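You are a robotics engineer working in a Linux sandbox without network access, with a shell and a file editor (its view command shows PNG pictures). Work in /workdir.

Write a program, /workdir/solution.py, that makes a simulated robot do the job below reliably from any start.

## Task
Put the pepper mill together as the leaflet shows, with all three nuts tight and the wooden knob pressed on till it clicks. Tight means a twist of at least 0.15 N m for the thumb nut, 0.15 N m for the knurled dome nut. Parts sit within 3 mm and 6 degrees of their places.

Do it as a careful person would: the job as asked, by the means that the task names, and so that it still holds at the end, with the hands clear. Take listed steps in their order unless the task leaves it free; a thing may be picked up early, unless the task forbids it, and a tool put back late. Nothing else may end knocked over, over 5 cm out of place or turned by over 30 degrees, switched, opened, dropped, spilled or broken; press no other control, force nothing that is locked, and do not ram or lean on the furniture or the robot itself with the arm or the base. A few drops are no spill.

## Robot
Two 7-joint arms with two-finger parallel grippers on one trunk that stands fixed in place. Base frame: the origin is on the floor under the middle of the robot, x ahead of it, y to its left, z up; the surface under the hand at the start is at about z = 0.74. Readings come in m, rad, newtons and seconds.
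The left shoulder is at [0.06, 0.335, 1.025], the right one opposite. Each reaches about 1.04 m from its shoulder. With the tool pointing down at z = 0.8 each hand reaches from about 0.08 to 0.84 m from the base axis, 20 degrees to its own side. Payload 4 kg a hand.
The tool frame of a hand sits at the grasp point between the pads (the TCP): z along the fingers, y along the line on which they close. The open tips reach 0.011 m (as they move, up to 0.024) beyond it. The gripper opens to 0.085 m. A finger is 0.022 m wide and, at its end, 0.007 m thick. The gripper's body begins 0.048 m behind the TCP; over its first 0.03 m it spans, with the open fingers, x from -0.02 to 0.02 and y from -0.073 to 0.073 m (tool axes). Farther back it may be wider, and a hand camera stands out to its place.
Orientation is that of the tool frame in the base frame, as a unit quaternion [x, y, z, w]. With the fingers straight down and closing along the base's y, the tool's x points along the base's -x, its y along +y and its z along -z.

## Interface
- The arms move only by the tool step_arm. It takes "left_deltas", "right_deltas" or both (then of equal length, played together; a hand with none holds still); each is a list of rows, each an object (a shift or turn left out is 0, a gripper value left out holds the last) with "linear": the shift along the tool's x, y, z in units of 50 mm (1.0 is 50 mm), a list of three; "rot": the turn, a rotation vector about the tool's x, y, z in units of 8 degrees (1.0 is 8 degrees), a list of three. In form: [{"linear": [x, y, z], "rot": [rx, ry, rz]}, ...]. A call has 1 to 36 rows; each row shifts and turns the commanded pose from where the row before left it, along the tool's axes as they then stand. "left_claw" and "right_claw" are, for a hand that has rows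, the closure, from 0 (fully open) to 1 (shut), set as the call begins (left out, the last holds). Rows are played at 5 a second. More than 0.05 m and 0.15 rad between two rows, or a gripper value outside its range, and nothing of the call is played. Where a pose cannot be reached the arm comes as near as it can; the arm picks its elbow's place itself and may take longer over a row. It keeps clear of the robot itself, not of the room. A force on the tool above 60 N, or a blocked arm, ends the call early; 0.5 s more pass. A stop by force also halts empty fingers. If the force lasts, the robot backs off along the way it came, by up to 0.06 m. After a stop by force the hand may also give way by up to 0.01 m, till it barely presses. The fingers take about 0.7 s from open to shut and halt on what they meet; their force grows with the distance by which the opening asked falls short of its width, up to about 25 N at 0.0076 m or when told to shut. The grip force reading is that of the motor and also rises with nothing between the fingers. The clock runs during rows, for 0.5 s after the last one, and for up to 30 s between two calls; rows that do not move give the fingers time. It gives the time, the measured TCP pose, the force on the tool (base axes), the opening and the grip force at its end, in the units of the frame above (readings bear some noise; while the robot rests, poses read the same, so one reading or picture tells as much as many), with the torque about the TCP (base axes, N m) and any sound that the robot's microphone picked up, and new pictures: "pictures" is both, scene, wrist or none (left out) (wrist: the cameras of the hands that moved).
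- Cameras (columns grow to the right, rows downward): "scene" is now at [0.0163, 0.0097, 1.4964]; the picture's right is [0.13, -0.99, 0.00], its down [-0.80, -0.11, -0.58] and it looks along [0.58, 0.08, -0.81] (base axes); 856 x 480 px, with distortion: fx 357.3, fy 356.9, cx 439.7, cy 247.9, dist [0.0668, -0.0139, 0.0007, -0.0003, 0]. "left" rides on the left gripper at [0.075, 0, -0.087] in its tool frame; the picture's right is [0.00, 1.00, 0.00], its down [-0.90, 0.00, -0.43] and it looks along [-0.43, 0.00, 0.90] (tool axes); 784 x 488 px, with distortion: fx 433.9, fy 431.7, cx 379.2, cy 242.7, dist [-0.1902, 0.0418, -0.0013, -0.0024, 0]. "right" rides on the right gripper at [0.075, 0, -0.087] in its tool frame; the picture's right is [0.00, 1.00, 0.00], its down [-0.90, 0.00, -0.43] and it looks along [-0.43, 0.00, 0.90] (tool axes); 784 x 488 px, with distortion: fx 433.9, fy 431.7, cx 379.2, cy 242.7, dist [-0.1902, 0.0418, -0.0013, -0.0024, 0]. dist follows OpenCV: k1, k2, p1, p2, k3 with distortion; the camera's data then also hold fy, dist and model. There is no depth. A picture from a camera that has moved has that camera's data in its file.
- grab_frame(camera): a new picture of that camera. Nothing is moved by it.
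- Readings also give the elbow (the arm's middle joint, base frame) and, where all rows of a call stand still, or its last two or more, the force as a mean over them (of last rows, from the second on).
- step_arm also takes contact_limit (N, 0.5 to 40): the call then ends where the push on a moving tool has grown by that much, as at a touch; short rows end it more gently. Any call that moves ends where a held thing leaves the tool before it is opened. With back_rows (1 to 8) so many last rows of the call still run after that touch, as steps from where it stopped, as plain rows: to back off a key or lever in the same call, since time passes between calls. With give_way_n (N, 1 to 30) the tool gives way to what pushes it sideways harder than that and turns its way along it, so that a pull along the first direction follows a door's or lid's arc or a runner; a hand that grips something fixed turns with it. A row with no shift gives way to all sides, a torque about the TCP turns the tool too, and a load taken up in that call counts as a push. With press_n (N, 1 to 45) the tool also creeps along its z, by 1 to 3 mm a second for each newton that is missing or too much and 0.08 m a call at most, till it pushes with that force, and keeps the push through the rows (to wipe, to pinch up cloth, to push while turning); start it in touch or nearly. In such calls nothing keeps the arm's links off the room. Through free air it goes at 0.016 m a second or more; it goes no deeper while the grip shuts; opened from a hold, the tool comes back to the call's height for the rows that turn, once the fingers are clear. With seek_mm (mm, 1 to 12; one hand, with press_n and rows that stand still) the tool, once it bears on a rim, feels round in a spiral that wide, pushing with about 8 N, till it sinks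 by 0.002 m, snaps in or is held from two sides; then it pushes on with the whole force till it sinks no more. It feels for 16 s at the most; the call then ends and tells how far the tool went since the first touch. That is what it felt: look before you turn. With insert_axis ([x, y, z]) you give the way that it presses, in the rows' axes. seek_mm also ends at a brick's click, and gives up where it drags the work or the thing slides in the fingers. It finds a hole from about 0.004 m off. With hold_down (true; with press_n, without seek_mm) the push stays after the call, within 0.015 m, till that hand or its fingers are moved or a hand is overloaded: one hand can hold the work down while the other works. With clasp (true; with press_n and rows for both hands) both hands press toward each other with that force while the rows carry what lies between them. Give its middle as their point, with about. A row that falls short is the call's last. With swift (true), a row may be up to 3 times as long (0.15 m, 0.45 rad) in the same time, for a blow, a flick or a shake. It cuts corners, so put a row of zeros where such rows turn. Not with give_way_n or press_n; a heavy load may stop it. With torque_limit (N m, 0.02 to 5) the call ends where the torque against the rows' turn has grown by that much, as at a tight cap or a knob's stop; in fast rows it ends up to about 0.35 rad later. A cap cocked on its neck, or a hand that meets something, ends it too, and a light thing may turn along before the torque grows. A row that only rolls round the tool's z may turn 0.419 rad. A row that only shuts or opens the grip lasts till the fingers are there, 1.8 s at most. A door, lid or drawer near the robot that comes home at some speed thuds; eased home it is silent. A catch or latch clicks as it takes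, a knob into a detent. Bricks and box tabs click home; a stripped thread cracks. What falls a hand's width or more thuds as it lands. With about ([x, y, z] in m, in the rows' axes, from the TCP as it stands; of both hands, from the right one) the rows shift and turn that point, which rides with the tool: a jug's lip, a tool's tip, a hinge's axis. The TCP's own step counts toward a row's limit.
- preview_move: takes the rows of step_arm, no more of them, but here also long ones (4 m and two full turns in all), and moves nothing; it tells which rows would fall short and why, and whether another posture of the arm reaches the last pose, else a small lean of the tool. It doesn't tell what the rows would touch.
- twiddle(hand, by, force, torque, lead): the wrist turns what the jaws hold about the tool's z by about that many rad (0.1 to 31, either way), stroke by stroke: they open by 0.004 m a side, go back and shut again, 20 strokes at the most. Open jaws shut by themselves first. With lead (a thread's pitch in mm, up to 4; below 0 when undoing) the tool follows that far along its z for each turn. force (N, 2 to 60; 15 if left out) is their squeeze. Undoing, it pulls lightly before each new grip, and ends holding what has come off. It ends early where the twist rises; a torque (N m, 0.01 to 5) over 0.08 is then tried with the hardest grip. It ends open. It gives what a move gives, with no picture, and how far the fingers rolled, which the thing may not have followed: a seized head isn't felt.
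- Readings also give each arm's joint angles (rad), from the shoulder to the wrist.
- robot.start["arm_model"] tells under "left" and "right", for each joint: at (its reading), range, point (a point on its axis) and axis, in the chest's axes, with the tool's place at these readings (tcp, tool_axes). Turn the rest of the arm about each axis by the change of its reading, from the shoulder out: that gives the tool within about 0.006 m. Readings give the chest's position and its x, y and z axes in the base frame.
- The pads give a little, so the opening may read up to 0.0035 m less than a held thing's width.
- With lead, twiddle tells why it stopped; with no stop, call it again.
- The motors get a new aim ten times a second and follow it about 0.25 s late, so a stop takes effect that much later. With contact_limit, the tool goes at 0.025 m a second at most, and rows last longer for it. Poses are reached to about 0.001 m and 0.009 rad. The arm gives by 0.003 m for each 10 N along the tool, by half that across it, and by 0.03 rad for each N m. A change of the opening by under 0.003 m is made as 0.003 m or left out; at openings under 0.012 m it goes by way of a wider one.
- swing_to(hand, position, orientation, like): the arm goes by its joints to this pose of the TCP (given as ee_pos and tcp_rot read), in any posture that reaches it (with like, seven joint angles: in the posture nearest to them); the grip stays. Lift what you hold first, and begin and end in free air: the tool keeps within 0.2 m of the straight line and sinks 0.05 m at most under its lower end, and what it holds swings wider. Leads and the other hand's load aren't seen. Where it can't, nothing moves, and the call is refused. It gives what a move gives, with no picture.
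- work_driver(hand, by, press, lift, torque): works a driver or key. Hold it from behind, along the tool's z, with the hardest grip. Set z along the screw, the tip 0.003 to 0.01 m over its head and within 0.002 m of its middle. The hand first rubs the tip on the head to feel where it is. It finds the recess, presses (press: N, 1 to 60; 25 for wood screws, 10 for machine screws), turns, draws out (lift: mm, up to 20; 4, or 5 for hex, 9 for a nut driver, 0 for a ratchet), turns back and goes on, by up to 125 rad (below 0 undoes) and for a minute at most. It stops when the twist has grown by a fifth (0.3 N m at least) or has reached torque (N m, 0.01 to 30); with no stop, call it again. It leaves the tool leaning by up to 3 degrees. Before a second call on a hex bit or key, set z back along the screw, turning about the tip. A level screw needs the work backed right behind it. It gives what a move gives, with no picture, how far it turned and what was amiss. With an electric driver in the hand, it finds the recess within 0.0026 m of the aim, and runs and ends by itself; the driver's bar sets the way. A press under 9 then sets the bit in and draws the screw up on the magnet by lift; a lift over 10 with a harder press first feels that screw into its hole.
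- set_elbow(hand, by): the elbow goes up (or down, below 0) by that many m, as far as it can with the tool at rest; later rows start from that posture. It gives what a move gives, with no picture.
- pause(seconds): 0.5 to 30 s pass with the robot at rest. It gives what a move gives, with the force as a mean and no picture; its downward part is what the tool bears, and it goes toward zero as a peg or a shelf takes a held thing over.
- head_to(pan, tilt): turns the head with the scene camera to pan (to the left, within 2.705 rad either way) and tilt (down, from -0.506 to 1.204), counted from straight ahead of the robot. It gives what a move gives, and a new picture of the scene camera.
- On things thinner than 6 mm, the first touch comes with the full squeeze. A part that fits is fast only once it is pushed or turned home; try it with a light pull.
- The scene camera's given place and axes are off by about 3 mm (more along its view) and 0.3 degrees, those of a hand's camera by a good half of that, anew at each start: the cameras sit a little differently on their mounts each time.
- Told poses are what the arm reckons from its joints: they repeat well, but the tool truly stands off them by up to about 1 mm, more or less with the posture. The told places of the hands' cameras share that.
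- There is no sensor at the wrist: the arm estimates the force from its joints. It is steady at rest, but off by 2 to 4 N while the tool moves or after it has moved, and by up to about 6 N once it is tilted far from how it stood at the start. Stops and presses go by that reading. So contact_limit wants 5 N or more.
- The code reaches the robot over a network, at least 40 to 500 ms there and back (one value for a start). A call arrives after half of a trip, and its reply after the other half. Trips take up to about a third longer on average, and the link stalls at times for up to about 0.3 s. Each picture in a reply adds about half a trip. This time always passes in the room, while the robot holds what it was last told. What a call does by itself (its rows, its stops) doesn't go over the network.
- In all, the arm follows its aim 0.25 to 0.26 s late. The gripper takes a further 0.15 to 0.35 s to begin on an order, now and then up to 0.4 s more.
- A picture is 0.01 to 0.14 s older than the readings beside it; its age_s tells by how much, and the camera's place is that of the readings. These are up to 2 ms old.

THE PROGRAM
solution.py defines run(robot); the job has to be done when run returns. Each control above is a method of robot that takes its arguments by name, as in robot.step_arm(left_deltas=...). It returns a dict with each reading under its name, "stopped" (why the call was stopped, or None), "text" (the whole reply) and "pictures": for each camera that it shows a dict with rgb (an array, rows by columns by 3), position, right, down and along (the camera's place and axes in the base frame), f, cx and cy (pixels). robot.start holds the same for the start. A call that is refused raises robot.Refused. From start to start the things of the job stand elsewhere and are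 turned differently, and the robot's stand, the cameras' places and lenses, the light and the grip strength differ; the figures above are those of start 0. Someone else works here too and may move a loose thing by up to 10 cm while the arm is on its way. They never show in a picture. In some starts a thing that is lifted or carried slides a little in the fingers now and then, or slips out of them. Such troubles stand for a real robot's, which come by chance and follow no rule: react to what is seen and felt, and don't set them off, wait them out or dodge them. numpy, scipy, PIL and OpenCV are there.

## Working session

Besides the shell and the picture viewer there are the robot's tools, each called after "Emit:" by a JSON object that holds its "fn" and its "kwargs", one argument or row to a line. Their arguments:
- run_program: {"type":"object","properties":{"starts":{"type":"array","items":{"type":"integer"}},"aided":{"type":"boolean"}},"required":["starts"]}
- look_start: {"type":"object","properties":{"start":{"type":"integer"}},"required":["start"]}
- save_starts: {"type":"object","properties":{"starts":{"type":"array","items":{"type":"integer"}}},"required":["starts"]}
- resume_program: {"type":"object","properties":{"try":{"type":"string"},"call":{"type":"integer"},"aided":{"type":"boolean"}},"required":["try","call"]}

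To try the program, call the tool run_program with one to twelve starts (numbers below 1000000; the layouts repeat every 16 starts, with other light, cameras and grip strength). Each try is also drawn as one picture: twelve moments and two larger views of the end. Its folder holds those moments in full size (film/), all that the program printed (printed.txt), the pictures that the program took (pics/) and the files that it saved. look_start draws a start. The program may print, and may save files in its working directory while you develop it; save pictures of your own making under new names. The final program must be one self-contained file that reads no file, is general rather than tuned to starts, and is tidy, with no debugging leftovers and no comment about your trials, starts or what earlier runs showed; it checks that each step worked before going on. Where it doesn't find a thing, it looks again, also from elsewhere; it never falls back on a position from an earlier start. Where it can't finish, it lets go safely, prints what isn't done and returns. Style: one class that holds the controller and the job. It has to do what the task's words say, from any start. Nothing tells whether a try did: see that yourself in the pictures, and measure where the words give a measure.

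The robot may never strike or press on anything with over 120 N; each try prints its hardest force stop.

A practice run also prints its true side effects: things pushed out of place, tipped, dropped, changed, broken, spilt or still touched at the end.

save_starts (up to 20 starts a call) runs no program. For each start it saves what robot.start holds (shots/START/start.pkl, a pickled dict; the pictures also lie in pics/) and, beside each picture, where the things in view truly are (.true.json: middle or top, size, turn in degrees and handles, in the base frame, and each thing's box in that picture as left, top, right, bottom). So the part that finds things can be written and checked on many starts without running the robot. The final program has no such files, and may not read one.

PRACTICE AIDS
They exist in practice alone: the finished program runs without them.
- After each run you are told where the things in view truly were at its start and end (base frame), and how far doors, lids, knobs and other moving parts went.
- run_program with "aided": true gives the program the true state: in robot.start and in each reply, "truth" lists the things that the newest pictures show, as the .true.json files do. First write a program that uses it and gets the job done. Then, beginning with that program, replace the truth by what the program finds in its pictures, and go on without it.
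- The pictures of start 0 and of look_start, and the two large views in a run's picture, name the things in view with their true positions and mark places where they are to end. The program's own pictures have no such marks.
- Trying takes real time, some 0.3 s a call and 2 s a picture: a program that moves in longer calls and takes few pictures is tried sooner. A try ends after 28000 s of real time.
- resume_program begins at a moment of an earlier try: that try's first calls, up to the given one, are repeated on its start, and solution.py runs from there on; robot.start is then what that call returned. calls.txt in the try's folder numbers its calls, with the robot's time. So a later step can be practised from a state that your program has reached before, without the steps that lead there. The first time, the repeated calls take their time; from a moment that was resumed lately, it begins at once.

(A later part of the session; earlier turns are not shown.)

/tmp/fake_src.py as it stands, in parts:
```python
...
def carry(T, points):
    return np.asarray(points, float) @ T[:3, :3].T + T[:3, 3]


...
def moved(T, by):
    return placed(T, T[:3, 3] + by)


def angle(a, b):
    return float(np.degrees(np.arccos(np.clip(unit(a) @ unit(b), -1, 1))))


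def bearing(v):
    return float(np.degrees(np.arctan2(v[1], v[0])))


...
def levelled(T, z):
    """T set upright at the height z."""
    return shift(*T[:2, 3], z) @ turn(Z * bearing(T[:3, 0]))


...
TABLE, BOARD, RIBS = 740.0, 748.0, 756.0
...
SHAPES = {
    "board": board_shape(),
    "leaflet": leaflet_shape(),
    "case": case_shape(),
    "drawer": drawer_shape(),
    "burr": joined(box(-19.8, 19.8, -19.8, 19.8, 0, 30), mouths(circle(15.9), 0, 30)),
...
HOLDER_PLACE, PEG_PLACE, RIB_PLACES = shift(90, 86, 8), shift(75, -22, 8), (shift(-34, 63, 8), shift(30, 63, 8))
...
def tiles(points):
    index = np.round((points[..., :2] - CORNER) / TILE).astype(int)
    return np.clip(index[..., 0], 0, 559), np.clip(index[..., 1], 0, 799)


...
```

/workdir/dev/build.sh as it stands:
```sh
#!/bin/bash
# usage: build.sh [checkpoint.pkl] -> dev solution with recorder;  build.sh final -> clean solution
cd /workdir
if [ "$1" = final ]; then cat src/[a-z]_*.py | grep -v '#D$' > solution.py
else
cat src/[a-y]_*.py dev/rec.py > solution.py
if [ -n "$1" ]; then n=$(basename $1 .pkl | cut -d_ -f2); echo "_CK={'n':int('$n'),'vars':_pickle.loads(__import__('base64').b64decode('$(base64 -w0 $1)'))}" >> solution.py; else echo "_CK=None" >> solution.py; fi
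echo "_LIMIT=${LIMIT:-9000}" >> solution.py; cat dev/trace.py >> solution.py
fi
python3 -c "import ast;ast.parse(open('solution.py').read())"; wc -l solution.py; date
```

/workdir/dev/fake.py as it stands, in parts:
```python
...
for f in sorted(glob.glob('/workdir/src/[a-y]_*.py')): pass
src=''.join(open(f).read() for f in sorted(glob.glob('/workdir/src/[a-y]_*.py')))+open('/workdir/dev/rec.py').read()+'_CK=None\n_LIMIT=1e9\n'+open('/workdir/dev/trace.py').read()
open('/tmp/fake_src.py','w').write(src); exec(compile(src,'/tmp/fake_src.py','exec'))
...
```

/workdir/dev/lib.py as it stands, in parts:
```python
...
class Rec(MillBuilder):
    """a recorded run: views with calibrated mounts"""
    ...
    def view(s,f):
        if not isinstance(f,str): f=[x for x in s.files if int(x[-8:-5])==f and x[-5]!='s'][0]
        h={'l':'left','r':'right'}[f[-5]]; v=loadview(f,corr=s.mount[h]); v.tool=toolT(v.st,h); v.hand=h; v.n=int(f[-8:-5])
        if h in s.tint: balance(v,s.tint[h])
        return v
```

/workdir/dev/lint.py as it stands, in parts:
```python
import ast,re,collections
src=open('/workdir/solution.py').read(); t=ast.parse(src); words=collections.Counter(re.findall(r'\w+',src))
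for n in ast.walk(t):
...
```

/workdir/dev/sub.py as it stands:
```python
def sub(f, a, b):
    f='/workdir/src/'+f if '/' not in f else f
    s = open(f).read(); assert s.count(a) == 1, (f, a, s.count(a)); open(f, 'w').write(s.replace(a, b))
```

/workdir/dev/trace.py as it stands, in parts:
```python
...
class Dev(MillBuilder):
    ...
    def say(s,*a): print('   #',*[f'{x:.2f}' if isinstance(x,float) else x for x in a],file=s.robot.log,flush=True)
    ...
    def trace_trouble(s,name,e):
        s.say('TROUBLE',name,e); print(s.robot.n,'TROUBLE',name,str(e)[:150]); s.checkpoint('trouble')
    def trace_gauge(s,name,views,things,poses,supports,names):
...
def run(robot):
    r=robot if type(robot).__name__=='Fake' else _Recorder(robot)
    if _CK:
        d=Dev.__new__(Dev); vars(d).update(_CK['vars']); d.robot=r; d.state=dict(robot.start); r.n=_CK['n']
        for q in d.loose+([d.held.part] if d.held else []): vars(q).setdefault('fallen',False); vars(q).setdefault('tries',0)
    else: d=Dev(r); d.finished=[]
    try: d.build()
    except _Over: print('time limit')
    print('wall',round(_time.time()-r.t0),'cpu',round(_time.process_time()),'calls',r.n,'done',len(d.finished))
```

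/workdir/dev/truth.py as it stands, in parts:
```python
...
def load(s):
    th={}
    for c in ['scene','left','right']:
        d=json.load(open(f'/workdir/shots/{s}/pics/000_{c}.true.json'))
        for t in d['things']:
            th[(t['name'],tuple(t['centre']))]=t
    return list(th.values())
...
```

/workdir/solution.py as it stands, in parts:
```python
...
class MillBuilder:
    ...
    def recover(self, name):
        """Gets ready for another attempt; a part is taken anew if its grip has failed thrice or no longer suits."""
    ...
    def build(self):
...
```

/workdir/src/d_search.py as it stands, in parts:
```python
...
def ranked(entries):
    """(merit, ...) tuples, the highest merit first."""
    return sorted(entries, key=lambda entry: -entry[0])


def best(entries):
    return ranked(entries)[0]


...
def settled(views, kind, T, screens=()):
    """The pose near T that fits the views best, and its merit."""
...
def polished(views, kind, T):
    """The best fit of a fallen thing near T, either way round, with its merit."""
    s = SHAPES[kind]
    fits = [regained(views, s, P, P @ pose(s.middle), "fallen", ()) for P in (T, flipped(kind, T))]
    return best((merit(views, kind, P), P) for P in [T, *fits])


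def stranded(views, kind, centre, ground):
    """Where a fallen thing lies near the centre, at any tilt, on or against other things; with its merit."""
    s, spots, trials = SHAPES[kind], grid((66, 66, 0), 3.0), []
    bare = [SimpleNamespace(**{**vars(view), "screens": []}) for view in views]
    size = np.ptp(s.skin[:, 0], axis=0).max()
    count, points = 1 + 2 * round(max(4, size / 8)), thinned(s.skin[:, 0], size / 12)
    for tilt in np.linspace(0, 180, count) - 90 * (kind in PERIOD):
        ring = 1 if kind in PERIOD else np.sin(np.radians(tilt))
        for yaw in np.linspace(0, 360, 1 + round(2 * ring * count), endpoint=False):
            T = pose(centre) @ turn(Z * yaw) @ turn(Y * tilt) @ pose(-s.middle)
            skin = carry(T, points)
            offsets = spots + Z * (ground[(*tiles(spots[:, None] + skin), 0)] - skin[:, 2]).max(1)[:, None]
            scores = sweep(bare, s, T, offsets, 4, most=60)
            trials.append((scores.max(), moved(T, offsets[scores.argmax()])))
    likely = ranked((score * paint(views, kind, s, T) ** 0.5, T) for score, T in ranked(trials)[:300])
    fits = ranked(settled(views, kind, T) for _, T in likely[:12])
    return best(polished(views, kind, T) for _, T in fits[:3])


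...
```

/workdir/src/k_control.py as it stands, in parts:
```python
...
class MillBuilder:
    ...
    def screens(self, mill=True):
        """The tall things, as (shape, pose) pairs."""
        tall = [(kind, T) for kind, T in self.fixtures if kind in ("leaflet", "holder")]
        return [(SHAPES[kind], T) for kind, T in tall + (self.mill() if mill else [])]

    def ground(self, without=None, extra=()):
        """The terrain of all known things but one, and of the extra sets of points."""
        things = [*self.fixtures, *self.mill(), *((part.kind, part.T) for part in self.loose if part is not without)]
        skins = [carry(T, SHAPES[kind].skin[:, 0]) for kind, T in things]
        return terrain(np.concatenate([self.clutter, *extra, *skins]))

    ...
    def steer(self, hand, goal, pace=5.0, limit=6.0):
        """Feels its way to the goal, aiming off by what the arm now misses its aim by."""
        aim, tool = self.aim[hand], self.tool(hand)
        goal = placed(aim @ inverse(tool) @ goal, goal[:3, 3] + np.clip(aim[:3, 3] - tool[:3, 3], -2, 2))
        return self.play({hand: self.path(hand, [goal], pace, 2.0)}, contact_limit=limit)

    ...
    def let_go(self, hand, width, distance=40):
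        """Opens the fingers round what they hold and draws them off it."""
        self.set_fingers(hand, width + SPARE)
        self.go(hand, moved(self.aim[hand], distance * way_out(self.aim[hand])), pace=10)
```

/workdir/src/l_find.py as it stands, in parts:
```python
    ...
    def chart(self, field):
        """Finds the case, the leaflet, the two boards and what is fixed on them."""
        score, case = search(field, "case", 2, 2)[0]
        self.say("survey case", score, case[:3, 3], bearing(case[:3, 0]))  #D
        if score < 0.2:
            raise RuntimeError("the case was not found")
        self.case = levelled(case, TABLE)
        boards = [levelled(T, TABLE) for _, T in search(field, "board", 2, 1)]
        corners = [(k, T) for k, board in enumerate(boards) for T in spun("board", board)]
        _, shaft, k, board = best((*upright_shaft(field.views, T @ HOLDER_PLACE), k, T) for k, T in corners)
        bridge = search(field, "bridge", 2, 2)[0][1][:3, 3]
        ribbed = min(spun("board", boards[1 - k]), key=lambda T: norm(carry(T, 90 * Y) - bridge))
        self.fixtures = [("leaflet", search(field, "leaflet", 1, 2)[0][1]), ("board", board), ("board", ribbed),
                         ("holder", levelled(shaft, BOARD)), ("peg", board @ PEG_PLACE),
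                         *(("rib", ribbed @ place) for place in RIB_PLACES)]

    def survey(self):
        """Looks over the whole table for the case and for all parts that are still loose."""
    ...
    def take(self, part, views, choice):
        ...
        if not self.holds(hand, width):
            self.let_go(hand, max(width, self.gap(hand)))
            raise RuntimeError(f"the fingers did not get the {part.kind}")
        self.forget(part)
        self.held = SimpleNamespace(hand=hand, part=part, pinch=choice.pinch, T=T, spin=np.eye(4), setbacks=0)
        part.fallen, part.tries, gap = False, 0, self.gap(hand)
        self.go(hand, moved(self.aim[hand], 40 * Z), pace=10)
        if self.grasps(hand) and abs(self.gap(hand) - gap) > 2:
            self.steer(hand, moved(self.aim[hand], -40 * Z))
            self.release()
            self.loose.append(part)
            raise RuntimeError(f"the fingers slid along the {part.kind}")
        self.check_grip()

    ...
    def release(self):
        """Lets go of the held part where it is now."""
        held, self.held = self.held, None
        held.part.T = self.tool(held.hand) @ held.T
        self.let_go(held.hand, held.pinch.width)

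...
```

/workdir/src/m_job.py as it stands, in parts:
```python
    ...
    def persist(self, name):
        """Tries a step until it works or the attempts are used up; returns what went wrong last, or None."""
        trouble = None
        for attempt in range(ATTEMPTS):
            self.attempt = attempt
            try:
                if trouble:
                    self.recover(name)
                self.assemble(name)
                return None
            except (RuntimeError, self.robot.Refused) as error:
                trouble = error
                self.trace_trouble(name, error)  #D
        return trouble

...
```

```bash
cd /workdir; cut -c1-210 runs/020_start45/log.txt | grep -v grab_frame | head -60
```

```text
117 t=254.7 w=2 pause notice_loss<recover {'seconds': 1} 
118 t=256.9 w=5 step_arm steer<clear_hands<recover {'left_deltas': 8, 'contact_limit': 15} l:[575.4, 60.1, 993.7] F[2.0, 0.2, -0.9] g0.0/28.2 q67=[1.613, -1.449] 
119 t=261.2 w=11 step_arm travel<park<clear_hands<recover {'left_deltas': 18, 'right_deltas': 18} l:[431.2, 600.4, 1040.3] F[1.1, 0.1, -0.6] g0.0/27.5 q67=[1.51, -0.768] r:[424.0, -600.6, 1037.8] F[0.5, 0.4, -0
   # CHECKPOINT shaft 119 cpu 1
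120 t=263.1 w=14 step_arm travel<park<study<inspect<find<fetch {'right_deltas': 5} r:[431.1, -599.9, 1039.6] F[-0.6, 0.9, -0.8] g84.7/0.0 q67=[1.398, -1.0] 
121 t=268.4 w=20 step_arm travel<study<inspect<find<fetch<assemble {'left_deltas': 19, 'left_claw': 0.0} l:[601.9, 69.7, 914.2] F[3.1, 2.7, -0.8] g85.1/0.0 q67=[1.436, -0.433] 
123 t=272.9 w=26 step_arm travel<study<inspect<find<fetch<assemble {'left_deltas': 17, 'left_claw': 0.0} l:[579.8, 31.7, 914.0] F[2.4, 1.4, 0.3] g85.1/0.1 q67=[1.332, 1.052] 
   # match shaft 0.11 [570.1  63.  739.9] T84 y-129 | 0.44 [556.2  33.2 778.5] T15 y-51 | 0.44 [556.2  33.2 778.5] T15 y-51 |
125 t=306.1 w=107 step_arm travel<study<inspect<find<fetch<assemble {'left_deltas': 12, 'left_claw': 0.0} l:[506.0, 2.5, 1029.0] F[4.7, 0.7, -0.2] g85.1/0.0 q67=[1.452, 1.869] 
127 t=312.9 w=117 step_arm travel<study<inspect<find<fetch<assemble {'left_deltas': 29, 'left_claw': 0.0} l:[620.5, 138.4, 1029.1] F[0.3, -0.6, -3.0] g85.1/0.1 q67=[1.695, -1.044] 
   # match shaft 0.26 [575.7  59.1 794.5] T4 y-99 | 0.07 [591.4  85.1 796.1] T3 y-0 | 0.47 [563.  34. 778.] T15 y-103 |
129 t=345.2 w=194 step_arm travel<study<inspect<find<fetch<assemble {'left_deltas': 8, 'left_claw': 0.0} l:[598.3, 78.6, 914.2] F[1.6, 1.7, -0.7] g85.1/0.0 q67=[1.41, -0.735] 
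131 t=349.6 w=202 step_arm travel<study<inspect<find<fetch<assemble {'left_deltas': 17, 'left_claw': 0.0} l:[591.1, 34.9, 914.4] F[2.0, 2.6, -0.4] g85.1/0.0 q67=[1.391, 0.731] 
   # match shaft 0.13 [575.4  57.2 795.2] T5 y-99 | 0.06 [581.   73.1 745.2] T89 y-123 | 0.37 [569.8  46.4 784.1] T35 y-96 |
   # plan shaft left 3.74 [564.7  44.  821. ] lean 9 yaw -101 grip [-16.9   0.   84.7] goal [541.4 -14.9 874.4] lean 30 yaw -105
133 t=384.8 w=284 step_arm travel<bring<take<fetch<assemble<persist {'left_deltas': 22, 'left_claw': 0.719} l:[558.4, 46.3, 876.1] F[4.7, 1.0, 0.3] g24.1/0.0 q67=[1.122, -1.389] 
   # sight shaft [-0.3  0.  -2.7] 0.43 0.52 0.50
135 t=387.6 w=289 step_arm steer<take<fetch<assemble<persist<build {'left_deltas': 9, 'contact_limit': 8} l:[561.4, 44.6, 832.1] F[2.0, 1.8, 1.2] g24.1/0.1 q67=[1.052, -1.365] 
136 t=388.8 w=291 step_arm steer<take<fetch<assemble<persist<build {'left_deltas': 3, 'contact_limit': 8} l:[564.6, 43.5, 817.8] F[2.3, 2.2, 0.3] g24.1/0.2 q67=[1.03, -1.353] 
   # sight shaft [-0.4  0.9  0.7] 0.52 0.51
138 t=390.4 w=294 step_arm set_fingers<take<fetch<assemble<persist<build {'left_deltas': 1, 'left_claw': 1.0} l:[564.5, 43.4, 818.1] F[2.2, 2.0, 0.4] g10.1/34.7 q67=[1.03, -1.353] 
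   # gripped shaft 10.10 [29.1 -0.  80.6] [27.7  0.  81.8]
139 t=392.1 w=296 step_arm take<fetch<assemble<persist<build {'left_deltas': 5} l:[564.3, 43.9, 858.0] F[2.7, 1.2, -1.3] g10.1/34.9 q67=[1.1, -1.382] 
140 t=395.1 w=300 step_arm travel<bring<fit<assemble<persist<build {'left_deltas': 12} l:[541.2, -14.5, 973.1] F[2.3, 0.9, 0.1] g10.1/34.4 q67=[1.492, -1.183] 
   # watch right [240  30  62] 0.23 [0.7 0.7]
141 t=399.4 w=306 step_arm travel<watch<fit<assemble<persist<build {'right_deltas': 17, 'right_claw': 0.0} r:[587.2, -117.4, 934.3] F[2.3, 0.2, -0.8] g84.7/0.0 q67=[1.607, -0.929] 
   # gauge shaft case 0.73 d[-1.1  0.1 -1.2] 0.0 | HELD 0.66 [ -3.6  -1.3 151.5] lean[-0.4  0.1] y-0.0 d[ 2.1 -0.1 -3.4]
144 t=406.6 w=322 step_arm steer<lower<pass_ledge<lower<fit<assemble {'left_deltas': 17, 'contact_limit': 6.0} l:[540.4, -18.3, 892.2] F[2.0, 1.3, 1.9] g10.1/34.4 q67=[1.353, -1.038] 
   # gauge shaft case 0.71 d[ 0.1 -0.3 -1.4] 0.1 | HELD 0.66 [ 0.6 -0.1 70.5] lean[ 0.4 -0.4] y-0.5 d[ 0.4 -0.6  0.6]
147 t=409.6 w=330 step_arm steer<lower<pass_ledge<lower<fit<assemble {'left_deltas': 1, 'contact_limit': 6.0} l:[541.2, -19.0, 890.9] F[2.0, 1.3, 1.5] g10.1/34.9 q67=[1.358, -1.059] 
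148 t=410.8 w=332 step_arm steer<lower<pass_ledge<lower<fit<assemble {'left_deltas': 1, 'contact_limit': 6.0} l:[540.8, -18.1, 887.6] F[2.2, 0.8, 0.8] g10.1/34.9 q67=[1.346, -1.058] 
149 t=412.8 w=335 step_arm steer<lower<pass_ledge<lower<fit<assemble {'left_deltas': 7, 'contact_limit': 6.0} l:[540.5, -18.7, 880.9] F[1.1, 2.2, 0.4] g10.1/34.7 q67=[1.33, -1.037] 
   # ledge shaft 64.00 try 0 [ 0.3 -0.1 59.1] [0. 0.]
150 t=413.8 w=337 step_arm steer<lower<fit<assemble<persist<build {'left_deltas': 2, 'contact_limit': 6.0} l:[540.6, -18.7, 875.6] F[1.4, 1.9, 0.2] g10.1/35.0 q67=[1.323, -1.028] 
151 t=416.0 w=340 step_arm steer<lower<fit<assemble<persist<build {'left_deltas': 6, 'contact_limit': 6.0} l:[541.0, -18.4, 872.6] F[1.4, 1.7, 0.5] g10.1/35.4 q67=[1.333, -1.018] STOP stopped in row 6 (left han
152 t=417.4 w=341 step_arm set_fingers<let_go<release<fit<assemble<persist {'left_deltas': 1, 'left_claw': 0.719} l:[541.0, -18.5, 872.7] F[1.8, 1.5, 0.2] g23.4/0.0 q67=[1.333, -1.028] 
153 t=419.0 w=343 step_arm let_go<release<fit<assemble<persist {'left_deltas': 5} l:[540.7, -18.6, 912.4] F[1.2, 1.2, 0.0] g23.4/0.1 q67=[1.382, -1.096] 
   # gauge shaft case 0.72 d[-0.1  0.1 -1.3] 0.0 | shaft 0.65 [-0.   0.4 50.6] lean[ 0.3 -0.3] y-0.1
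   # CHECKPOINT cone burr 155 cpu 165
```

```bash
cd /workdir; cat > /tmp/e.py <<'E'
from sub import sub
sub('d_search.py','''    for tilt in np.linspace(0, 180, count) - 90''','''
    def depths(skin):
        return ground[(*tiles(skin), 0)] - skin[..., 2]

    def credited(score, T):
        return score * (depths(carry(T, points)) < 6).mean() ** 2, T

    for tilt in np.linspace(0, 180, count) - 90''')
sub('d_search.py','''            skin = carry(T, points)
            offsets = spots + Z * (ground[(*tiles(spots[:, None] + skin), 0)] - skin[:, 2]).max(1)[:, None]
''','''            offsets = spots + Z * depths(spots[:, None] + carry(T, points)).max(1)[:, None]
''')
sub('d_search.py','''    fits = ranked(settled(views, kind, T) for _, T in likely[:12])
    return best(polished(views, kind, T) for _, T in fits[:3])
''','''    fits = ranked(credited(*settled(views, kind, T)) for _, T in likely[:12])
    return best([fits[0], *(credited(*polished(views, kind, T)) for _, T in fits[:3])])
''')
E
dev/py /tmp/e.py; cat > /tmp/t.py <<'E'
from lib import *
r=Rec('020_start45'); vars(r).update(pickle.load(open(r.d+'/ck_119.pkl','rb'))); s=SHAPES['shaft']; part=[p for p in r.loose if p.kind=='shaft'][0]
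for pair in eval(sys.argv[1]):
    views=[r.view(n) for n in pair]
    for v in views: v.screens+=r.screens()
    t=time.time(); sc,T=stranded(views,'shaft',carry(part.T,s.middle),r.ground(part))
    print(pair,sc,carry(T,s.middle),angle(T[:3,2],Z),bearing(T[:3,2]),time.time()-t)
E
export OMP_NUM_THREADS=1 OPENBLAS_NUM_THREADS=1; dev/py /tmp/t.py "[(122,124)]" & dev/py /tmp/t.py "[(126,128)]"; wait
```

```text
(126, 128) 0.39286925500890174 [565.17  38.05 785.27] 14.894593667289957 -109.28563899418332 41.62256574630737
(122, 124) 0.29315065541342444 [568.92  45.65 783.71] 33.78047088643634 -110.75411075372256 46.90903902053833
```

```bash
cd /workdir; cat > /tmp/e.py <<'E'
from sub import sub
sub('d_search.py','''        return score * (depths(carry(T, points)) < 6).mean() ** 2, T
''','''        buried = (depths(carry(T, points)) > 6).mean()
        return score * np.interp(buried, (0.15, 0.4), (1, 0)), T
''')
E
dev/py /tmp/e.py; ls runs/017_start38/ck*; LIMIT=420 dev/build.sh runs/017_start38/ck_035.pkl; python3 - <<'E'
p='/workdir/solution.py'; s=open(p).read()
s=s.replace("    try: d.build()\n","    try: d.recover('drawer'); d.build()\n"); open(p,'w').write(s)
E
```

```text
runs/017_start38/ck_000.pkl
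runs/017_start38/ck_035.pkl
runs/017_start38/ck_095.pkl
runs/017_start38/ck_151.pkl
runs/017_start38/ck_155.pkl
runs/017_start38/ck_158.pkl
runs/017_start38/ck_209.pkl
runs/017_start38/ck_218.pkl
runs/017_start38/ck_227.pkl
2383 solution.py
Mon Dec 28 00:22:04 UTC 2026
```

Emit:
{"fn": "resume_program", "kwargs": {
  "try": "017_start38",
  "call": 35,
  "aided": true
}}

```text
start 38: the program ran to its end; ended at 412 s after 130 calls; force stops 0; side effects: none; picture: runs/021_start38/film.png
truly, at the start (base frame, m): pepper mill case middle [0.589, -0.067, 0.807], turned -87.0 degrees; mill drawer middle [0.515, 0.377, 0.763], turned -171.0 degrees; square outer burr middle [0.526, 0.149, 0.763], turned -89.0 degrees; mill shaft middle [0.712, 0.171, 0.803], turned -82.0 degrees; cone burr middle [0.662, 0.293, 0.769], turned 92.0 degrees; copper hopper middle [0.81, 0.291, 0.76], turned 91.0 degrees; mill bridge middle [0.737, -0.348, 0.76], turned -90.0 degrees; brass bush middle [0.744, -0.191, 0.748], turned 163.0 degrees; steel collar middle [0.625, -0.35, 0.752], turned -90.0 degrees; mill crank middle [0.685, -0.342, 0.769], turned -90.0 degrees; thumb nut middle [0.813, -0.321, 0.747], turned -6.0 degrees; thumb nut middle [0.627, -0.271, 0.755], turned 162.0 degrees; knurled dome nut middle [0.519, -0.173, 0.749], turned -137.0 degrees; wooden crank knob middle [0.503, -0.234, 0.757], turned -48.0 degrees; ribbed white board middle [0.645, -0.35, 0.75], turned -90.0 degrees; large white board middle [0.616, 0.249, 0.759], turned -82.0 degrees
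truly, at the end (base frame, m): pepper mill case middle [0.605, -0.133, 0.807], turned -57.0 degrees; mill drawer middle [0.59, -0.142, 0.765], turned -57.0 degrees; square outer burr middle [0.528, 0.147, 0.763], turned -87.0 degrees; mill shaft middle [0.712, 0.171, 0.803], turned -82.0 degrees; copper hopper middle [0.81, 0.291, 0.76], turned 91.0 degrees; mill bridge middle [0.737, -0.348, 0.76], turned -90.0 degrees; brass bush middle [0.744, -0.191, 0.748], turned 163.0 degrees; steel collar middle [0.625, -0.35, 0.752], turned -90.0 degrees; mill crank middle [0.685, -0.342, 0.769], turned -90.0 degrees; thumb nut middle [0.813, -0.321, 0.747], turned -6.0 degrees; thumb nut middle [0.627, -0.271, 0.755], turned 162.0 degrees; knurled dome nut middle [0.521, -0.041, 0.749], turned 113.0 degrees; wooden crank knob middle [0.48, 0.039, 0.757], turned -33.0 degrees; ribbed white board middle [0.645, -0.35, 0.75], turned -90.0 degrees; folded grey t-shirt middle [0.615, -0.62, 0.75], turned -91.0 degrees; folded orange t-shirt middle [0.605, -0.624, 0.771], turned -89.0 degrees
truly, parts that move: white cake box right front ear turns from 90 (shut) to 0 (open) degrees: -0 at the start, -0 to -0 on the way, -0 at the end; white cake box right side turns from 90 (shut) to 0 (open) degrees: -0 at the start, -0 to -0 on the way, -0 at the end; white cake box right back ear turns from 90 (shut) to 0 (open) degrees: 0 at the start, 0 to 0 on the way, 0 at the end; white cake box right lid wing turns from 90 (shut) to 0 (open) degrees: 0 at the start, 0 to 0 on the way, 0 at the end
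59 TROUBLE drawer the knob is no longer where it was
time limit
wall 469 cpu 44 calls 165 done 1
```

```bash
cd /workdir; cut -c1-190 runs/021_start38/log.txt | grep -v "grab_frame\|steer<" | head -90
```

```text
36 t=97.9 w=3 pause notice_loss<recover {'seconds': 1} 
37 t=105.8 w=14 step_arm travel<park<study<find_case<recover {'left_deltas': 34} l:[429.6, 599.5, 1040.9] F[-0.5, -0.3, -0.8] g6.8/29.5 q67=[1.457, -0.855] 
38 t=109.8 w=21 step_arm travel<study<find_case<recover {'right_deltas': 16, 'right_claw': 0.0} r:[623.4, -133.5, 1017.9] F[-1.3, -1.4, 1.1] g85.3/0.2 q67=[1.562, -1.421] 
40 t=116.2 w=31 step_arm travel<study<find_case<recover {'right_deltas': 26, 'right_claw': 0.0} r:[547.5, -2.6, 1017.4] F[-0.4, -1.2, 1.2] g85.3/0.1 q67=[1.616, 1.194] 
   # find case 0.66 [ 16.5 -67.8   2.1]
42 t=125.6 w=48 step_arm travel<park<bring<set_down<clear_hands<recover {'right_deltas': 32} r:[430.5, -600.7, 1039.8] F[-1.2, 0.2, 1.8] g85.3/0.1 q67=[1.356, -1.246] 
43 t=131.0 w=57 step_arm travel<bring<set_down<clear_hands<recover {'left_deltas': 23} l:[530.2, 426.1, 846.7] F[-1.2, 0.8, -1.8] g6.8/29.7 q67=[0.922, 0.515] 
47 t=138.3 w=68 step_arm set_fingers<let_go<release<set_down<clear_hands<recover {'left_deltas': 1, 'left_claw': 0.755} l:[531.4, 427.1, 787.2] F[-0.6, -0.2, 1.3] g21.1/0.0 q67=[0.789, 0.578
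48 t=140.0 w=70 step_arm let_go<release<set_down<clear_hands<recover {'left_deltas': 5} l:[529.5, 431.9, 827.1] F[-1.4, 0.6, -0.1] g21.1/0.2 q67=[0.878, 0.539] 
50 t=146.5 w=77 step_arm travel<park<clear_hands<recover {'left_deltas': 17} l:[429.1, 600.1, 1040.1] F[0.4, -0.1, 0.0] g21.1/0.2 q67=[1.445, -0.881] 
   # CHECKPOINT drawer 50 cpu 4
51 t=150.5 w=82 step_arm travel<study<inspect<clear_lane<assemble<persist {'right_deltas': 15, 'right_claw': 0.0} r:[508.6, -242.6, 839.7] F[-1.0, -1.3, -0.8] g85.3/0.2 q67=[0.812, -1.29] 
53 t=155.1 w=88 step_arm travel<study<inspect<clear_lane<assemble<persist {'right_deltas': 17, 'right_claw': 0.0} r:[511.4, -228.5, 840.2] F[-1.0, -0.7, 1.6] g85.3/0.1 q67=[0.935, 0.037] 
   # match knob 0.46 [ 504.3 -232.4  759.1] T0 y-0 | 0.42 [ 504.3 -232.4  759. ] T0 y-0 | 0.04 [ 524.5 -210.5  767. ] T17 y-78 |
   # plan knob right 0.09 [ 504.4 -232.4  783.1] lean 0 yaw 60 grip [ 0.   0.  41.1] goal [480.   40.  785.1] lean 0 yaw 120
55 t=164.3 w=101 step_arm travel<bring<take<relay<clear_lane<assemble {'right_deltas': 24, 'right_claw': 0.482} r:[504.3, -233.1, 838.2] F[-0.6, -1.1, 1.2] g44.5/0.1 q67=[0.778, -2.211] 
   # sight knob [ 0.1 -0.4  0.5] 0.77 0.26 0.74
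   # sight knob [ 0.2 -0.2 -0.4] 0.76 0.07
   # TROUBLE drawer the knob is no longer where it was
   # CHECKPOINT trouble 59 cpu 7
60 t=170.9 w=111 pause notice_loss<recover<persist<build {'seconds': 1} 
62 t=177.1 w=118 step_arm travel<park<clear_hands<recover<persist<build {'right_deltas': 15} r:[430.4, -600.4, 1040.9] F[-0.3, -0.7, 0.4] g44.5/0.1 q67=[1.358, -1.204] 
63 t=181.9 w=123 step_arm travel<study<inspect<clear_lane<assemble<persist {'right_deltas': 15, 'right_claw': 0.0} r:[509.4, -241.9, 841.9] F[-0.5, -2.5, 1.5] g85.3/0.0 q67=[0.813, -1.236] 
65 t=186.5 w=128 step_arm travel<study<inspect<clear_lane<assemble<persist {'right_deltas': 17, 'right_claw': 0.0} r:[511.4, -227.6, 842.1] F[-0.9, -0.6, 1.7] g85.3/0.1 q67=[0.925, 0.089] 
   # match knob 0.00 [ 504.2 -233.1  759.2] T1 y60 | 0.60 [ 473.2 -287.5  759.1] T0 y-0 | 0.09 [ 565.7 -211.5  757. ] T29 y94 |
67 t=191.0 w=136 step_arm travel<study<inspect<clear_lane<assemble<persist {'right_deltas': 7, 'right_claw': 0.0} r:[482.0, -285.5, 842.5] F[-1.6, 0.9, 1.4] g85.3/0.0 q67=[0.836, -0.082] 
69 t=195.7 w=142 step_arm travel<study<inspect<clear_lane<assemble<persist {'right_deltas': 17, 'right_claw': 0.0} r:[474.9, -297.8, 841.9] F[-0.7, -1.1, 1.0] g85.3/0.1 q67=[0.73, -1.391] 
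   # match knob 0.51 [ 473.5 -288.1  760.3] T0 y-0 | 0.47 [ 473.6 -288.   760.2] T0 y0 | 0.15 [ 476.6 -295.3  757.8] T47 y105 |
   # plan knob right 0.10 [ 473.5 -288.1  784.4] lean 0 yaw 105 grip [ 0.   0.  41.1] goal [480.   40.  785.1] lean 0 yaw 120
71 t=200.2 w=149 step_arm travel<bring<take<relay<clear_lane<assemble {'right_deltas': 5, 'right_claw': 0.482} r:[473.0, -288.7, 839.9] F[-1.0, -2.3, 0.5] g43.9/0.1 q67=[0.707, -1.396] 
   # sight knob [ 0.2 -0.  -0.1] 0.46 0.74 0.73
   # sight knob [-0.1  0.3 -0.9] 0.75 0.80
77 t=207.9 w=161 step_arm set_fingers<take<relay<clear_lane<assemble<persist {'right_deltas': 1, 'right_claw': 1.0} r:[473.5, -286.8, 783.6] F[-1.1, -1.1, 2.2] g28.6/30.0 q67=[0.536, -1.426]
   # gripped knob 28.60 [ 0.5  0.  41.5] [-0.   0.  41.1]
78 t=209.7 w=164 step_arm take<relay<clear_lane<assemble<persist {'right_deltas': 5} r:[473.9, -286.6, 824.2] F[-1.6, 0.0, -0.3] g28.6/29.9 q67=[0.651, -1.421] 
79 t=214.1 w=170 step_arm travel<bring<set_down<relay<clear_lane<assemble {'right_deltas': 18} r:[478.0, 39.5, 850.7] F[-1.8, -1.2, 2.6] g28.6/29.9 q67=[1.012, -1.789] 
83 t=222.3 w=182 step_arm set_fingers<let_go<release<set_down<relay<clear_lane {'right_deltas': 1, 'right_claw': 0.482} r:[479.9, 40.5, 783.9] F[-1.6, -1.4, 2.4] g43.9/0.0 q67=[0.864, -1.815
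84 t=224.1 w=184 step_arm let_go<release<set_down<relay<clear_lane {'right_deltas': 5} r:[479.9, 40.5, 824.4] F[-1.6, -0.4, 0.0] g43.9/0.1 q67=[0.951, -1.81] 
85 t=228.0 w=188 step_arm travel<study<inspect<clear_lane<assemble<persist {'right_deltas': 12, 'right_claw': 0.0} r:[526.2, -202.6, 869.1] F[-1.4, 0.0, 0.6] g85.3/0.0 q67=[0.902, -1.592] 
87 t=235.0 w=196 step_arm travel<study<inspect<clear_lane<assemble<persist {'right_deltas': 29, 'right_claw': 0.0} r:[505.3, -146.7, 869.8] F[-0.9, -0.6, 2.7] g84.7/0.0 q67=[1.07, 1.11] 
   # match dome 0.44 [ 519.8 -173.   750.1] T0 y21 | 0.40 [ 519.9 -173.   750.1] T0 y22 | 0.15 [ 574.5 -238.9  751.2] T103 y87 |
   # plan dome left 2.04 [ 513.9 -175.3  767.5] lean 15 yaw 21 grip [-6.4  0.  26.9] goal [520.  -33.6 770.9] lean 15 yaw -90
89 t=246.5 w=212 step_arm travel<park<bring<take<relay<clear_lane {'right_deltas': 32} r:[431.6, -600.7, 1038.4] F[-0.4, -0.5, 0.6] g84.7/0.0 q67=[1.349, -1.267] 
90 t=255.0 w=222 step_arm travel<bring<take<relay<clear_lane<assemble {'left_deltas': 36, 'left_claw': 0.546} l:[508.5, -177.2, 856.0] F[-0.4, 1.2, 0.8] g39.1/0.1 q67=[1.223, 1.656] 
91 t=256.9 w=224 step_arm travel<bring<take<relay<clear_lane<assemble {'left_deltas': 5, 'left_claw': 0.546} l:[513.2, -174.8, 821.9] F[-0.5, 0.2, 0.1] g39.1/0.0 q67=[1.157, 1.641] 
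   # sight dome [-0.3 -0.2 -0.5] 0.37 0.52 0.48
   # sight dome [-1.  -0.   0.3] 0.58 0.76
96 t=263.0 w=234 step_arm set_fingers<take<relay<clear_lane<assemble<persist {'left_deltas': 1, 'left_claw': 1.0} l:[513.3, -175.8, 767.6] F[-0.7, 1.0, 1.4] g23.1/29.9 q67=[1.054, 1.611] 
   # gripped dome 23.10 [ 1.7  0.  27.3] [ 0.8  0.  27.6]
97 t=264.8 w=237 step_arm take<relay<clear_lane<assemble<persist {'left_deltas': 5} l:[513.9, -175.7, 807.4] F[-1.2, 1.2, 0.2] g23.1/29.9 q67=[1.127, 1.635] 
98 t=272.8 w=252 step_arm travel<bring<set_down<relay<clear_lane<assemble {'left_deltas': 36} l:[520.1, -34.3, 838.7] F[-0.2, 0.4, 0.1] g23.1/29.7 q67=[0.955, -1.587] 
99 t=273.9 w=254 step_arm travel<bring<set_down<relay<clear_lane<assemble {'left_deltas': 2} l:[520.3, -34.5, 835.3] F[-0.9, -0.8, 0.1] g23.1/29.8 q67=[0.948, -1.581] 
103 t=282.3 w=268 step_arm set_fingers<let_go<release<set_down<relay<clear_lane {'left_deltas': 1, 'left_claw': 0.546} l:[520.2, -33.5, 767.6] F[-0.6, -1.3, 0.3] g38.4/0.1 q67=[0.826, -1.499
104 t=283.8 w=269 step_arm let_go<release<set_down<relay<clear_lane {'left_deltas': 4} l:[519.8, -33.9, 805.9] F[-0.1, -0.1, -2.2] g38.4/0.0 q67=[0.892, -1.555] 
105 t=288.7 w=274 step_arm travel<study<inspect<find<fetch<assemble {'left_deltas': 16, 'left_claw': 0.0} l:[508.9, 413.8, 895.6] F[0.5, -0.9, 0.0] g85.3/0.0 q67=[1.038, -1.084] 
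107 t=293.3 w=281 step_arm travel<study<inspect<find<fetch<assemble {'left_deltas': 17, 'left_claw': 0.0} l:[547.9, 380.7, 895.6] F[0.0, 2.9, 1.1] g85.3/0.0 q67=[1.063, 0.264] 
   # match drawer 0.56 [513.7 379.9 762.2] T8 y-170 | 0.42 [514.1 380.2 760. ] T4 y-170 | 0.05 [454.6 365.8 765.8] T0 y-88 |
   # plan drawer left 2.05 [528.4 429.1 785.3] lean 12 yaw 9 grip [-24.    1.   41.1] goal [ 441.7 -210.   791.3] lean 5 yaw 123
109 t=306.0 w=298 step_arm travel<bring<take<fetch<assemble<persist {'left_deltas': 28, 'left_claw': 0.755} l:[526.8, 441.7, 839.3] F[0.4, 0.1, 1.2] g21.1/0.1 q67=[1.136, -2.166] 
   # sight drawer [-0.1 -0.9 -3.4] 0.62 0.51 0.60
   # sight drawer [-0.1 -0.1 -0.2] 0.64 0.51
114 t=312.6 w=308 step_arm set_fingers<take<fetch<assemble<persist<build {'left_deltas': 1, 'left_claw': 1.0} l:[528.8, 428.4, 781.9] F[-0.2, 0.5, 2.2] g6.8/30.1 q67=[1.047, -2.105] 
   # gripped drawer 6.80 [24.2  3.2 41.5] [24.   4.6 40.8]
115 t=314.3 w=310 step_arm take<fetch<assemble<persist<build {'left_deltas': 5} l:[528.3, 429.0, 822.4] F[0.1, 0.2, -1.5] g6.8/29.3 q67=[1.112, -2.168] 
116 t=322.5 w=320 step_arm travel<bring<fit<assemble<persist<build {'left_deltas': 36} l:[443.4, -206.9, 884.3] F[-1.1, 1.2, -0.3] g6.8/29.9 q67=[1.36, 0.077] 
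117 t=323.8 w=323 step_arm travel<bring<fit<assemble<persist<build {'left_deltas': 3} l:[443.7, -207.9, 822.7] F[0.2, 0.3, 0.6] g6.8/29.8 q67=[1.223, 0.086] 
   # watch right [330   0  62] 1.18 [0.5 0.5]
118 t=327.2 w=327 step_arm travel<watch<fit<assemble<persist<build {'right_deltas': 12, 'right_claw': 0.0} r:[544.9, -351.0, 936.4] F[-0.5, -1.9, 0.2] g84.7/0.0 q67=[1.271, -1.031] 
   # gauge drawer case 0.68 d[ 0.2 -1.   0. ] 0.0 | HELD 0.68 [  -2.6 -172.9   40.2] lean[ 0.3 -3.4] y0.0 d[-2.6 -1.2  2.1]
   # gauge drawer case 0.72 d[-0.6  0.9 -0.3] -0.2 | HELD 0.65 [   1.  -177.    12.8] lean[-0.3  0.1] y0.2 d[-0.2 -1.1 -0.2]
   # gauge drawer case 0.71 d[ 0.1 -0.4 -0.1] -0.1 | HELD 0.60 [   0.3 -158.3   10.4] lean[0.1 0.1] y0.2 d[ 0.2 -1.2 -0.5]
   # gauge drawer case 0.72 d[-0.1 -0.3 -0.2] 0.0 | HELD 0.58 [  -0.9 -143.8    9.5] lean[0.1 0.5] y-0.2 d[-0.2 -0.3 -0. ]
   # gauge drawer case 0.69 d[-0.2  0.2 -0.2] 0.1 | HELD 0.57 [   0.3 -127.    11.9] lean[-0.6  0.1] y-0.2 d[ 0.3 -0.4 -1.1]
   # gauge drawer case 0.70 d[-0.   0.1 -0.2] -0.1 | HELD 0.57 [  -0.6 -106.7    8.8] lean[0.3 0.3] y-0.3 d[-0.2 -1.2  1. ]
144 t=362.5 w=399 step_arm set_fingers<let_go<release<fit<assemble<persist {'left_deltas': 1, 'left_claw': 0.755} l:[500.9, -174.2, 791.1] F[-0.6, -0.7, 1.5] g21.1/0.0 q67=[1.33, 0.178] 
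145 t=364.1 w=400 step_arm let_go<release<fit<assemble<persist {'left_deltas': 4} l:[500.8, -174.6, 831.7] F[0.6, -0.1, -1.0] g21.1/0.0 q67=[1.405, 0.176] 
   # gauge drawer case 0.73 d[ 0.1 -0.2 -0.3] 0.1 | drawer 0.62 [  -0.9 -107.5    7.5] lean[-0.   0.1] y-0.8
148 t=372.3 w=413 step_arm travel<park<bring<push_drawer<assemble<persist {'left_deltas': 25} l:[429.9, 601.2, 1038.6] F[-0.1, 1.0, 0.7] g21.1/0.0 q67=[1.428, -0.918] 
149 t=378.5 w=419 step_arm travel<bring<push_drawer<assemble<persist<build {'right_deltas': 23, 'right_claw': 1.0} r:[476.8, -214.7, 818.9] F[-0.9, -1.4, 0.8] g0.0/24.0 q67=[0.723, -0.059] 
   # watch left [330  70  62] 2.13 [0.6 0.8]
150 t=387.6 w=430 step_arm travel<watch<push_drawer<assemble<persist<build {'left_deltas': 36, 'left_claw': 0.0} l:[384.1, 11.6, 954.9] F[-1.3, 1.4, -0.6] g84.7/0.1 q67=[0.483, 1.019] 
151 t=390.1 w=433 step_arm travel<watch<push_drawer<assemble<persist<build {'left_deltas': 9, 'left_claw': 0.0} l:[375.0, -109.9, 937.6] F[-0.1, 1.7, 1.0] g84.7/0.1 q67=[0.606, 1.454] 
   # gauge drawer case 0.75 d[ 0.2 -0.6  0.6] -0.0 | drawer 0.63 [  -0.9 -107.6    7.8] lean[-0.5  0.1] y-0.5
157 t=401.2 w=450 step_arm push_drawer<assemble<persist<build {'right_deltas': 6} r:[476.1, -215.4, 809.3] F[0.7, -0.3, 1.1] g0.0/23.8 q67=[0.693, -0.056] 
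   # gauge drawer case 0.68 d[ 1.5 -0.5  0.7] 0.1 | drawer 0.51 [ -0.2 -58.3   7.1] lean[-7.6  0. ] y-0.2
163 t=411.0 w=464 step_arm push_drawer<assemble<persist<build {'right_deltas': 6} r:[477.7, -216.0, 810.0] F[0.6, -0.4, 1.5] g0.0/23.7 q67=[0.705, -0.066] 
   # gauge drawer case 0.67 d[1.4 0.  0.4] -0.1 | drawer 0.44 [ -2.6 -57.8   5.5] lean[-7.6 -0. ] y0.1
   # CHECKPOINT outer burr 165 cpu 44
```

```bash
cd /workdir; cat > /tmp/e.py <<'E'
from sub import sub
sub('l_find.py','''            self.steer(hand, moved(self.aim[hand], -40 * Z))
            self.release()
            self.loose.append(part)
''','''            self.steer(hand, moved(self.aim[hand], -40 * Z))
            self.held = None
            self.loose.append(part)
            self.let_go(hand, width)
''')
sub('l_find.py','''        self.case = levelled(case, TABLE)
        boards =''','''        boards =''')
sub('l_find.py','''                         *(("rib", ribbed @ place) for place in RIB_PLACES)]
''','''                         *(("rib", ribbed @ place) for place in RIB_PLACES)]
        self.case = levelled(case, TABLE)
''')
sub('m_job.py','''            except (RuntimeError, self.robot.Refused) as error:
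                trouble = error''','''            except (RuntimeError, LookupError, ValueError, self.robot.Refused) as error:
                trouble = error''')
sub('m_job.py','''        except (RuntimeError, self.robot.Refused) as error:
            print(''','''        except (RuntimeError, ValueError, self.robot.Refused) as error:
            print(''')
E
dev/py /tmp/e.py; python3 - <<'E'
p='/workdir/dev/trace.py'; s=open(p).read()
s=s.replace("        s.say('TROUBLE',name,e);","        if isinstance(e,(LookupError,ValueError)): __import__('traceback').print_exc(file=_sys.stdout)\n        s.say('TROUBLE',name,e);")
open(p,'w').write(s)
E
export OMP_NUM_THREADS=1 OPENBLAS_NUM_THREADS=1; (timeout 500 dev/py fake.py oracle 3 "{'drop':'shaft','tilt':90}" > /tmp/f0.txt 2>&1 & timeout 500 dev/py fake.py oracle 8 "{'drop':'nut','tilt':180}" > /tmp/f1.txt 2>&1; wait); grep -h "===\|!!\|TROUBLE\|Error\|wall\|Not done\|match shaft\|match nut\|plan nut\|plan shaft" /tmp/f0.txt /tmp/f1.txt | cut -c1-220
```

```text
=== layout 3
   # match shaft 0.96 [665.2 271.  802.8] T0 y-75 | 0.62 [665.2 271.  802.8] T0 y0 | 0.06 [578.3 291.5 745.2] T91 y57 |
   # plan shaft left 0.06 [665.2 271.  835. ] lean 0 yaw -75 grip [ 0.   0.  86.5] goal [530.2  23.  877.2] lean 0 yaw -102
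   # TROUBLE shaft left the tool
96 TROUBLE shaft left the tool
   # match shaft 0.28 [685.3 304.3 746.9] T89 y105 | 0.28 [685.3 304.3 746.8] T89 y104 | 0.28 [685.3 304.3 746.8] T89 y104 |
   # match shaft 0.23 [685.3 304.3 749.8] T85 y103 | 0.23 [686.  304.1 751.2] T86 y103 | 0.23 [686.  304.1 751.2] T86 y103 |
   # match shaft 0.29 [686.3 303.5 742.2] T88 y-76 | 0.29 [649.6 242.1 746.8] T89 y15 | 0.29 [649.6 242.1 746.8] T89 y15 |
   # match shaft 0.26 [686.6 303.3 743.5] T90 y105 | 0.22 [649.3 241.6 750. ] T86 y-165 | 0.22 [649.3 241.6 750. ] T86 y-165 |
   # match shaft 0.50 [441.6 314.9 745.3] T90 y40 | 0.50 [441.6 314.9 745.3] T90 y40 |
   # plan shaft None 20.00
   # plan shaft left 10.22 [418.2 295.5 767.4] lean 0 yaw 40 grip [-22.1   0.   24. ] goal [375.2 266.3 771. ] lean 0 yaw -120
   # match shaft 0.69 [360.2 239.7 754.2] T90 y-120 | 0.69 [360.2 239.7 754.2] T90 y-120 |
   # plan shaft left 3.10 [344.7 212.8 768.7] lean 45 yaw 60 grip [14.2  0.  85.4] goal [533.1  37.  875.4] lean 45 yaw 78
   !! 239 UNGUARDED play<travel<bring<fit<assemble<persist {'right': [687.0, -298.0, 818.0]} [] 0 [] -> {'right': ([571.0, -61.0, 921.0], 260)}
   # TROUBLE bridge force
239 TROUBLE bridge force
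   # match nut 0.95 [ 459.  -117.   747.1] T0 y85 | 0.87 [ 459.  -117.   747.2] T0 y-0 | 0.42 [ 461.9 -115.9  752.2] T4 y-148 |
   # plan nut right 1.40 [ 459.  -116.9  765.8] lean 0 yaw 85 grip [ 0.   0.  25.5] goal [540.5  71.8 889.4] lean 0 yaw 93
   # match nut 1.00 [ 501.1 -373.   755.1] T0 y142 | 0.91 [ 501.  -373.   755.1] T0 y0 | 0.29 [ 500.9 -377.5  758.4] T30 y84 |
   # plan nut right 1.25 [ 501.1 -373.   773.8] lean 0 yaw 142 grip [ 0.   0.  25.5] goal [519.9 -25.7 888.9] lean 0 yaw 78
=== layout 8
   # match shaft 0.85 [767.  230.8 802.9] T0 y-87 | 0.55 [767.  230.7 802.9] T0 y0 | 0.09 [795.  223.9 750.1] T82 y90 |
   # plan shaft left 0.82 [760.5 230.4 834.2] lean 15 yaw -177 grip [ 6.5  0.  85.7] goal [666.1  67.  876.5] lean 15 yaw 90
   # match nut 0.99 [ 623.1 -323.1  755.1] T0 y-15 | 0.90 [ 623.1 -323.1  755.1] T0 y0 | 0.30 [ 624.3 -315.5  748.5] T29 y-106 |
   # plan nut right 2.69 [ 625.3 -327.   775.8] lean 30 yaw 120 grip [-4.6  0.  27.5] goal [664.8 106.1 891. ] lean 30 yaw 75
   # TROUBLE left thumb nut left the tool
262 TROUBLE left thumb nut left the tool
   # match nut 0.90 [761.7 -85.2 747.2] T0 y150 | 0.82 [761.7 -85.2 747.2] T0 y0 | 0.19 [768.  -87.5 752.6] T83 y156 |
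   # plan nut right 2.85 [760.5 -89.6 767.8] lean 30 yaw 75 grip [-4.6  0.  27.5] goal [664.8 106.1 891. ] lean 30 yaw 75
   # match nut 0.00 [647.2 -81.1 747.1] T2 y95 | 0.01 [619.4 -16.3 747.3] T84 y78 | 0.02 [623.9 -22.4 759.9] T44 y77 |
   # match nut 0.00 [647.1 -81.3 747.1] T2 y95 | 0.02 [690.3 -14.1 753.7] T48 y103 | 0.02 [690.3 -14.1 753.7] T48 y103 |
   # match nut 0.85 [400.3 -54.9 747.5] T180 y-140 | 0.77 [400.3 -54.9 747.5] T180 y180 | 0.25 [402.6 -61.3 750.9] T41 y106 |
   # plan nut None 20.00
   # plan nut None 20.00
   # plan nut left 5.36 [408.8 -47.8 766.1] lean 45 yaw 40 grip [-11.1   0.  -11.8] goal [480.  -21.4 767.3] lean 45 yaw -90
   # match nut 0.75 [480.1 -43.1 752.5] T89 y-90 | 0.68 [480.1 -43.1 752.5] T89 y-92 | 0.19 [478.7 -37.8 747.2] T52 y-85 |
   # plan nut right 4.42 [480.3 -61.8 766.8] lean 44 yaw 90 grip [13.9  0.  25.8] goal [666.   -2.9 888.8] lean 45 yaw -90
   !! 354 UNGUARDED play<set_fingers<take<fetch<assemble<persist {'right': [480.0, -62.0, 766.0]} [] 0 [] -> {'right': ([480.0, -62.0, 766.0], 206)}
```

```bash
cd /workdir; rm -rf /tmp/src_022; cp -r src /tmp/src_022; LIMIT=6500 dev/build.sh; df -h /workdir | tail -1
```

```text
2385 solution.py
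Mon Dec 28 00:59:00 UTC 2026
/dev/vda        252G  9.7G   72G  12% /
```

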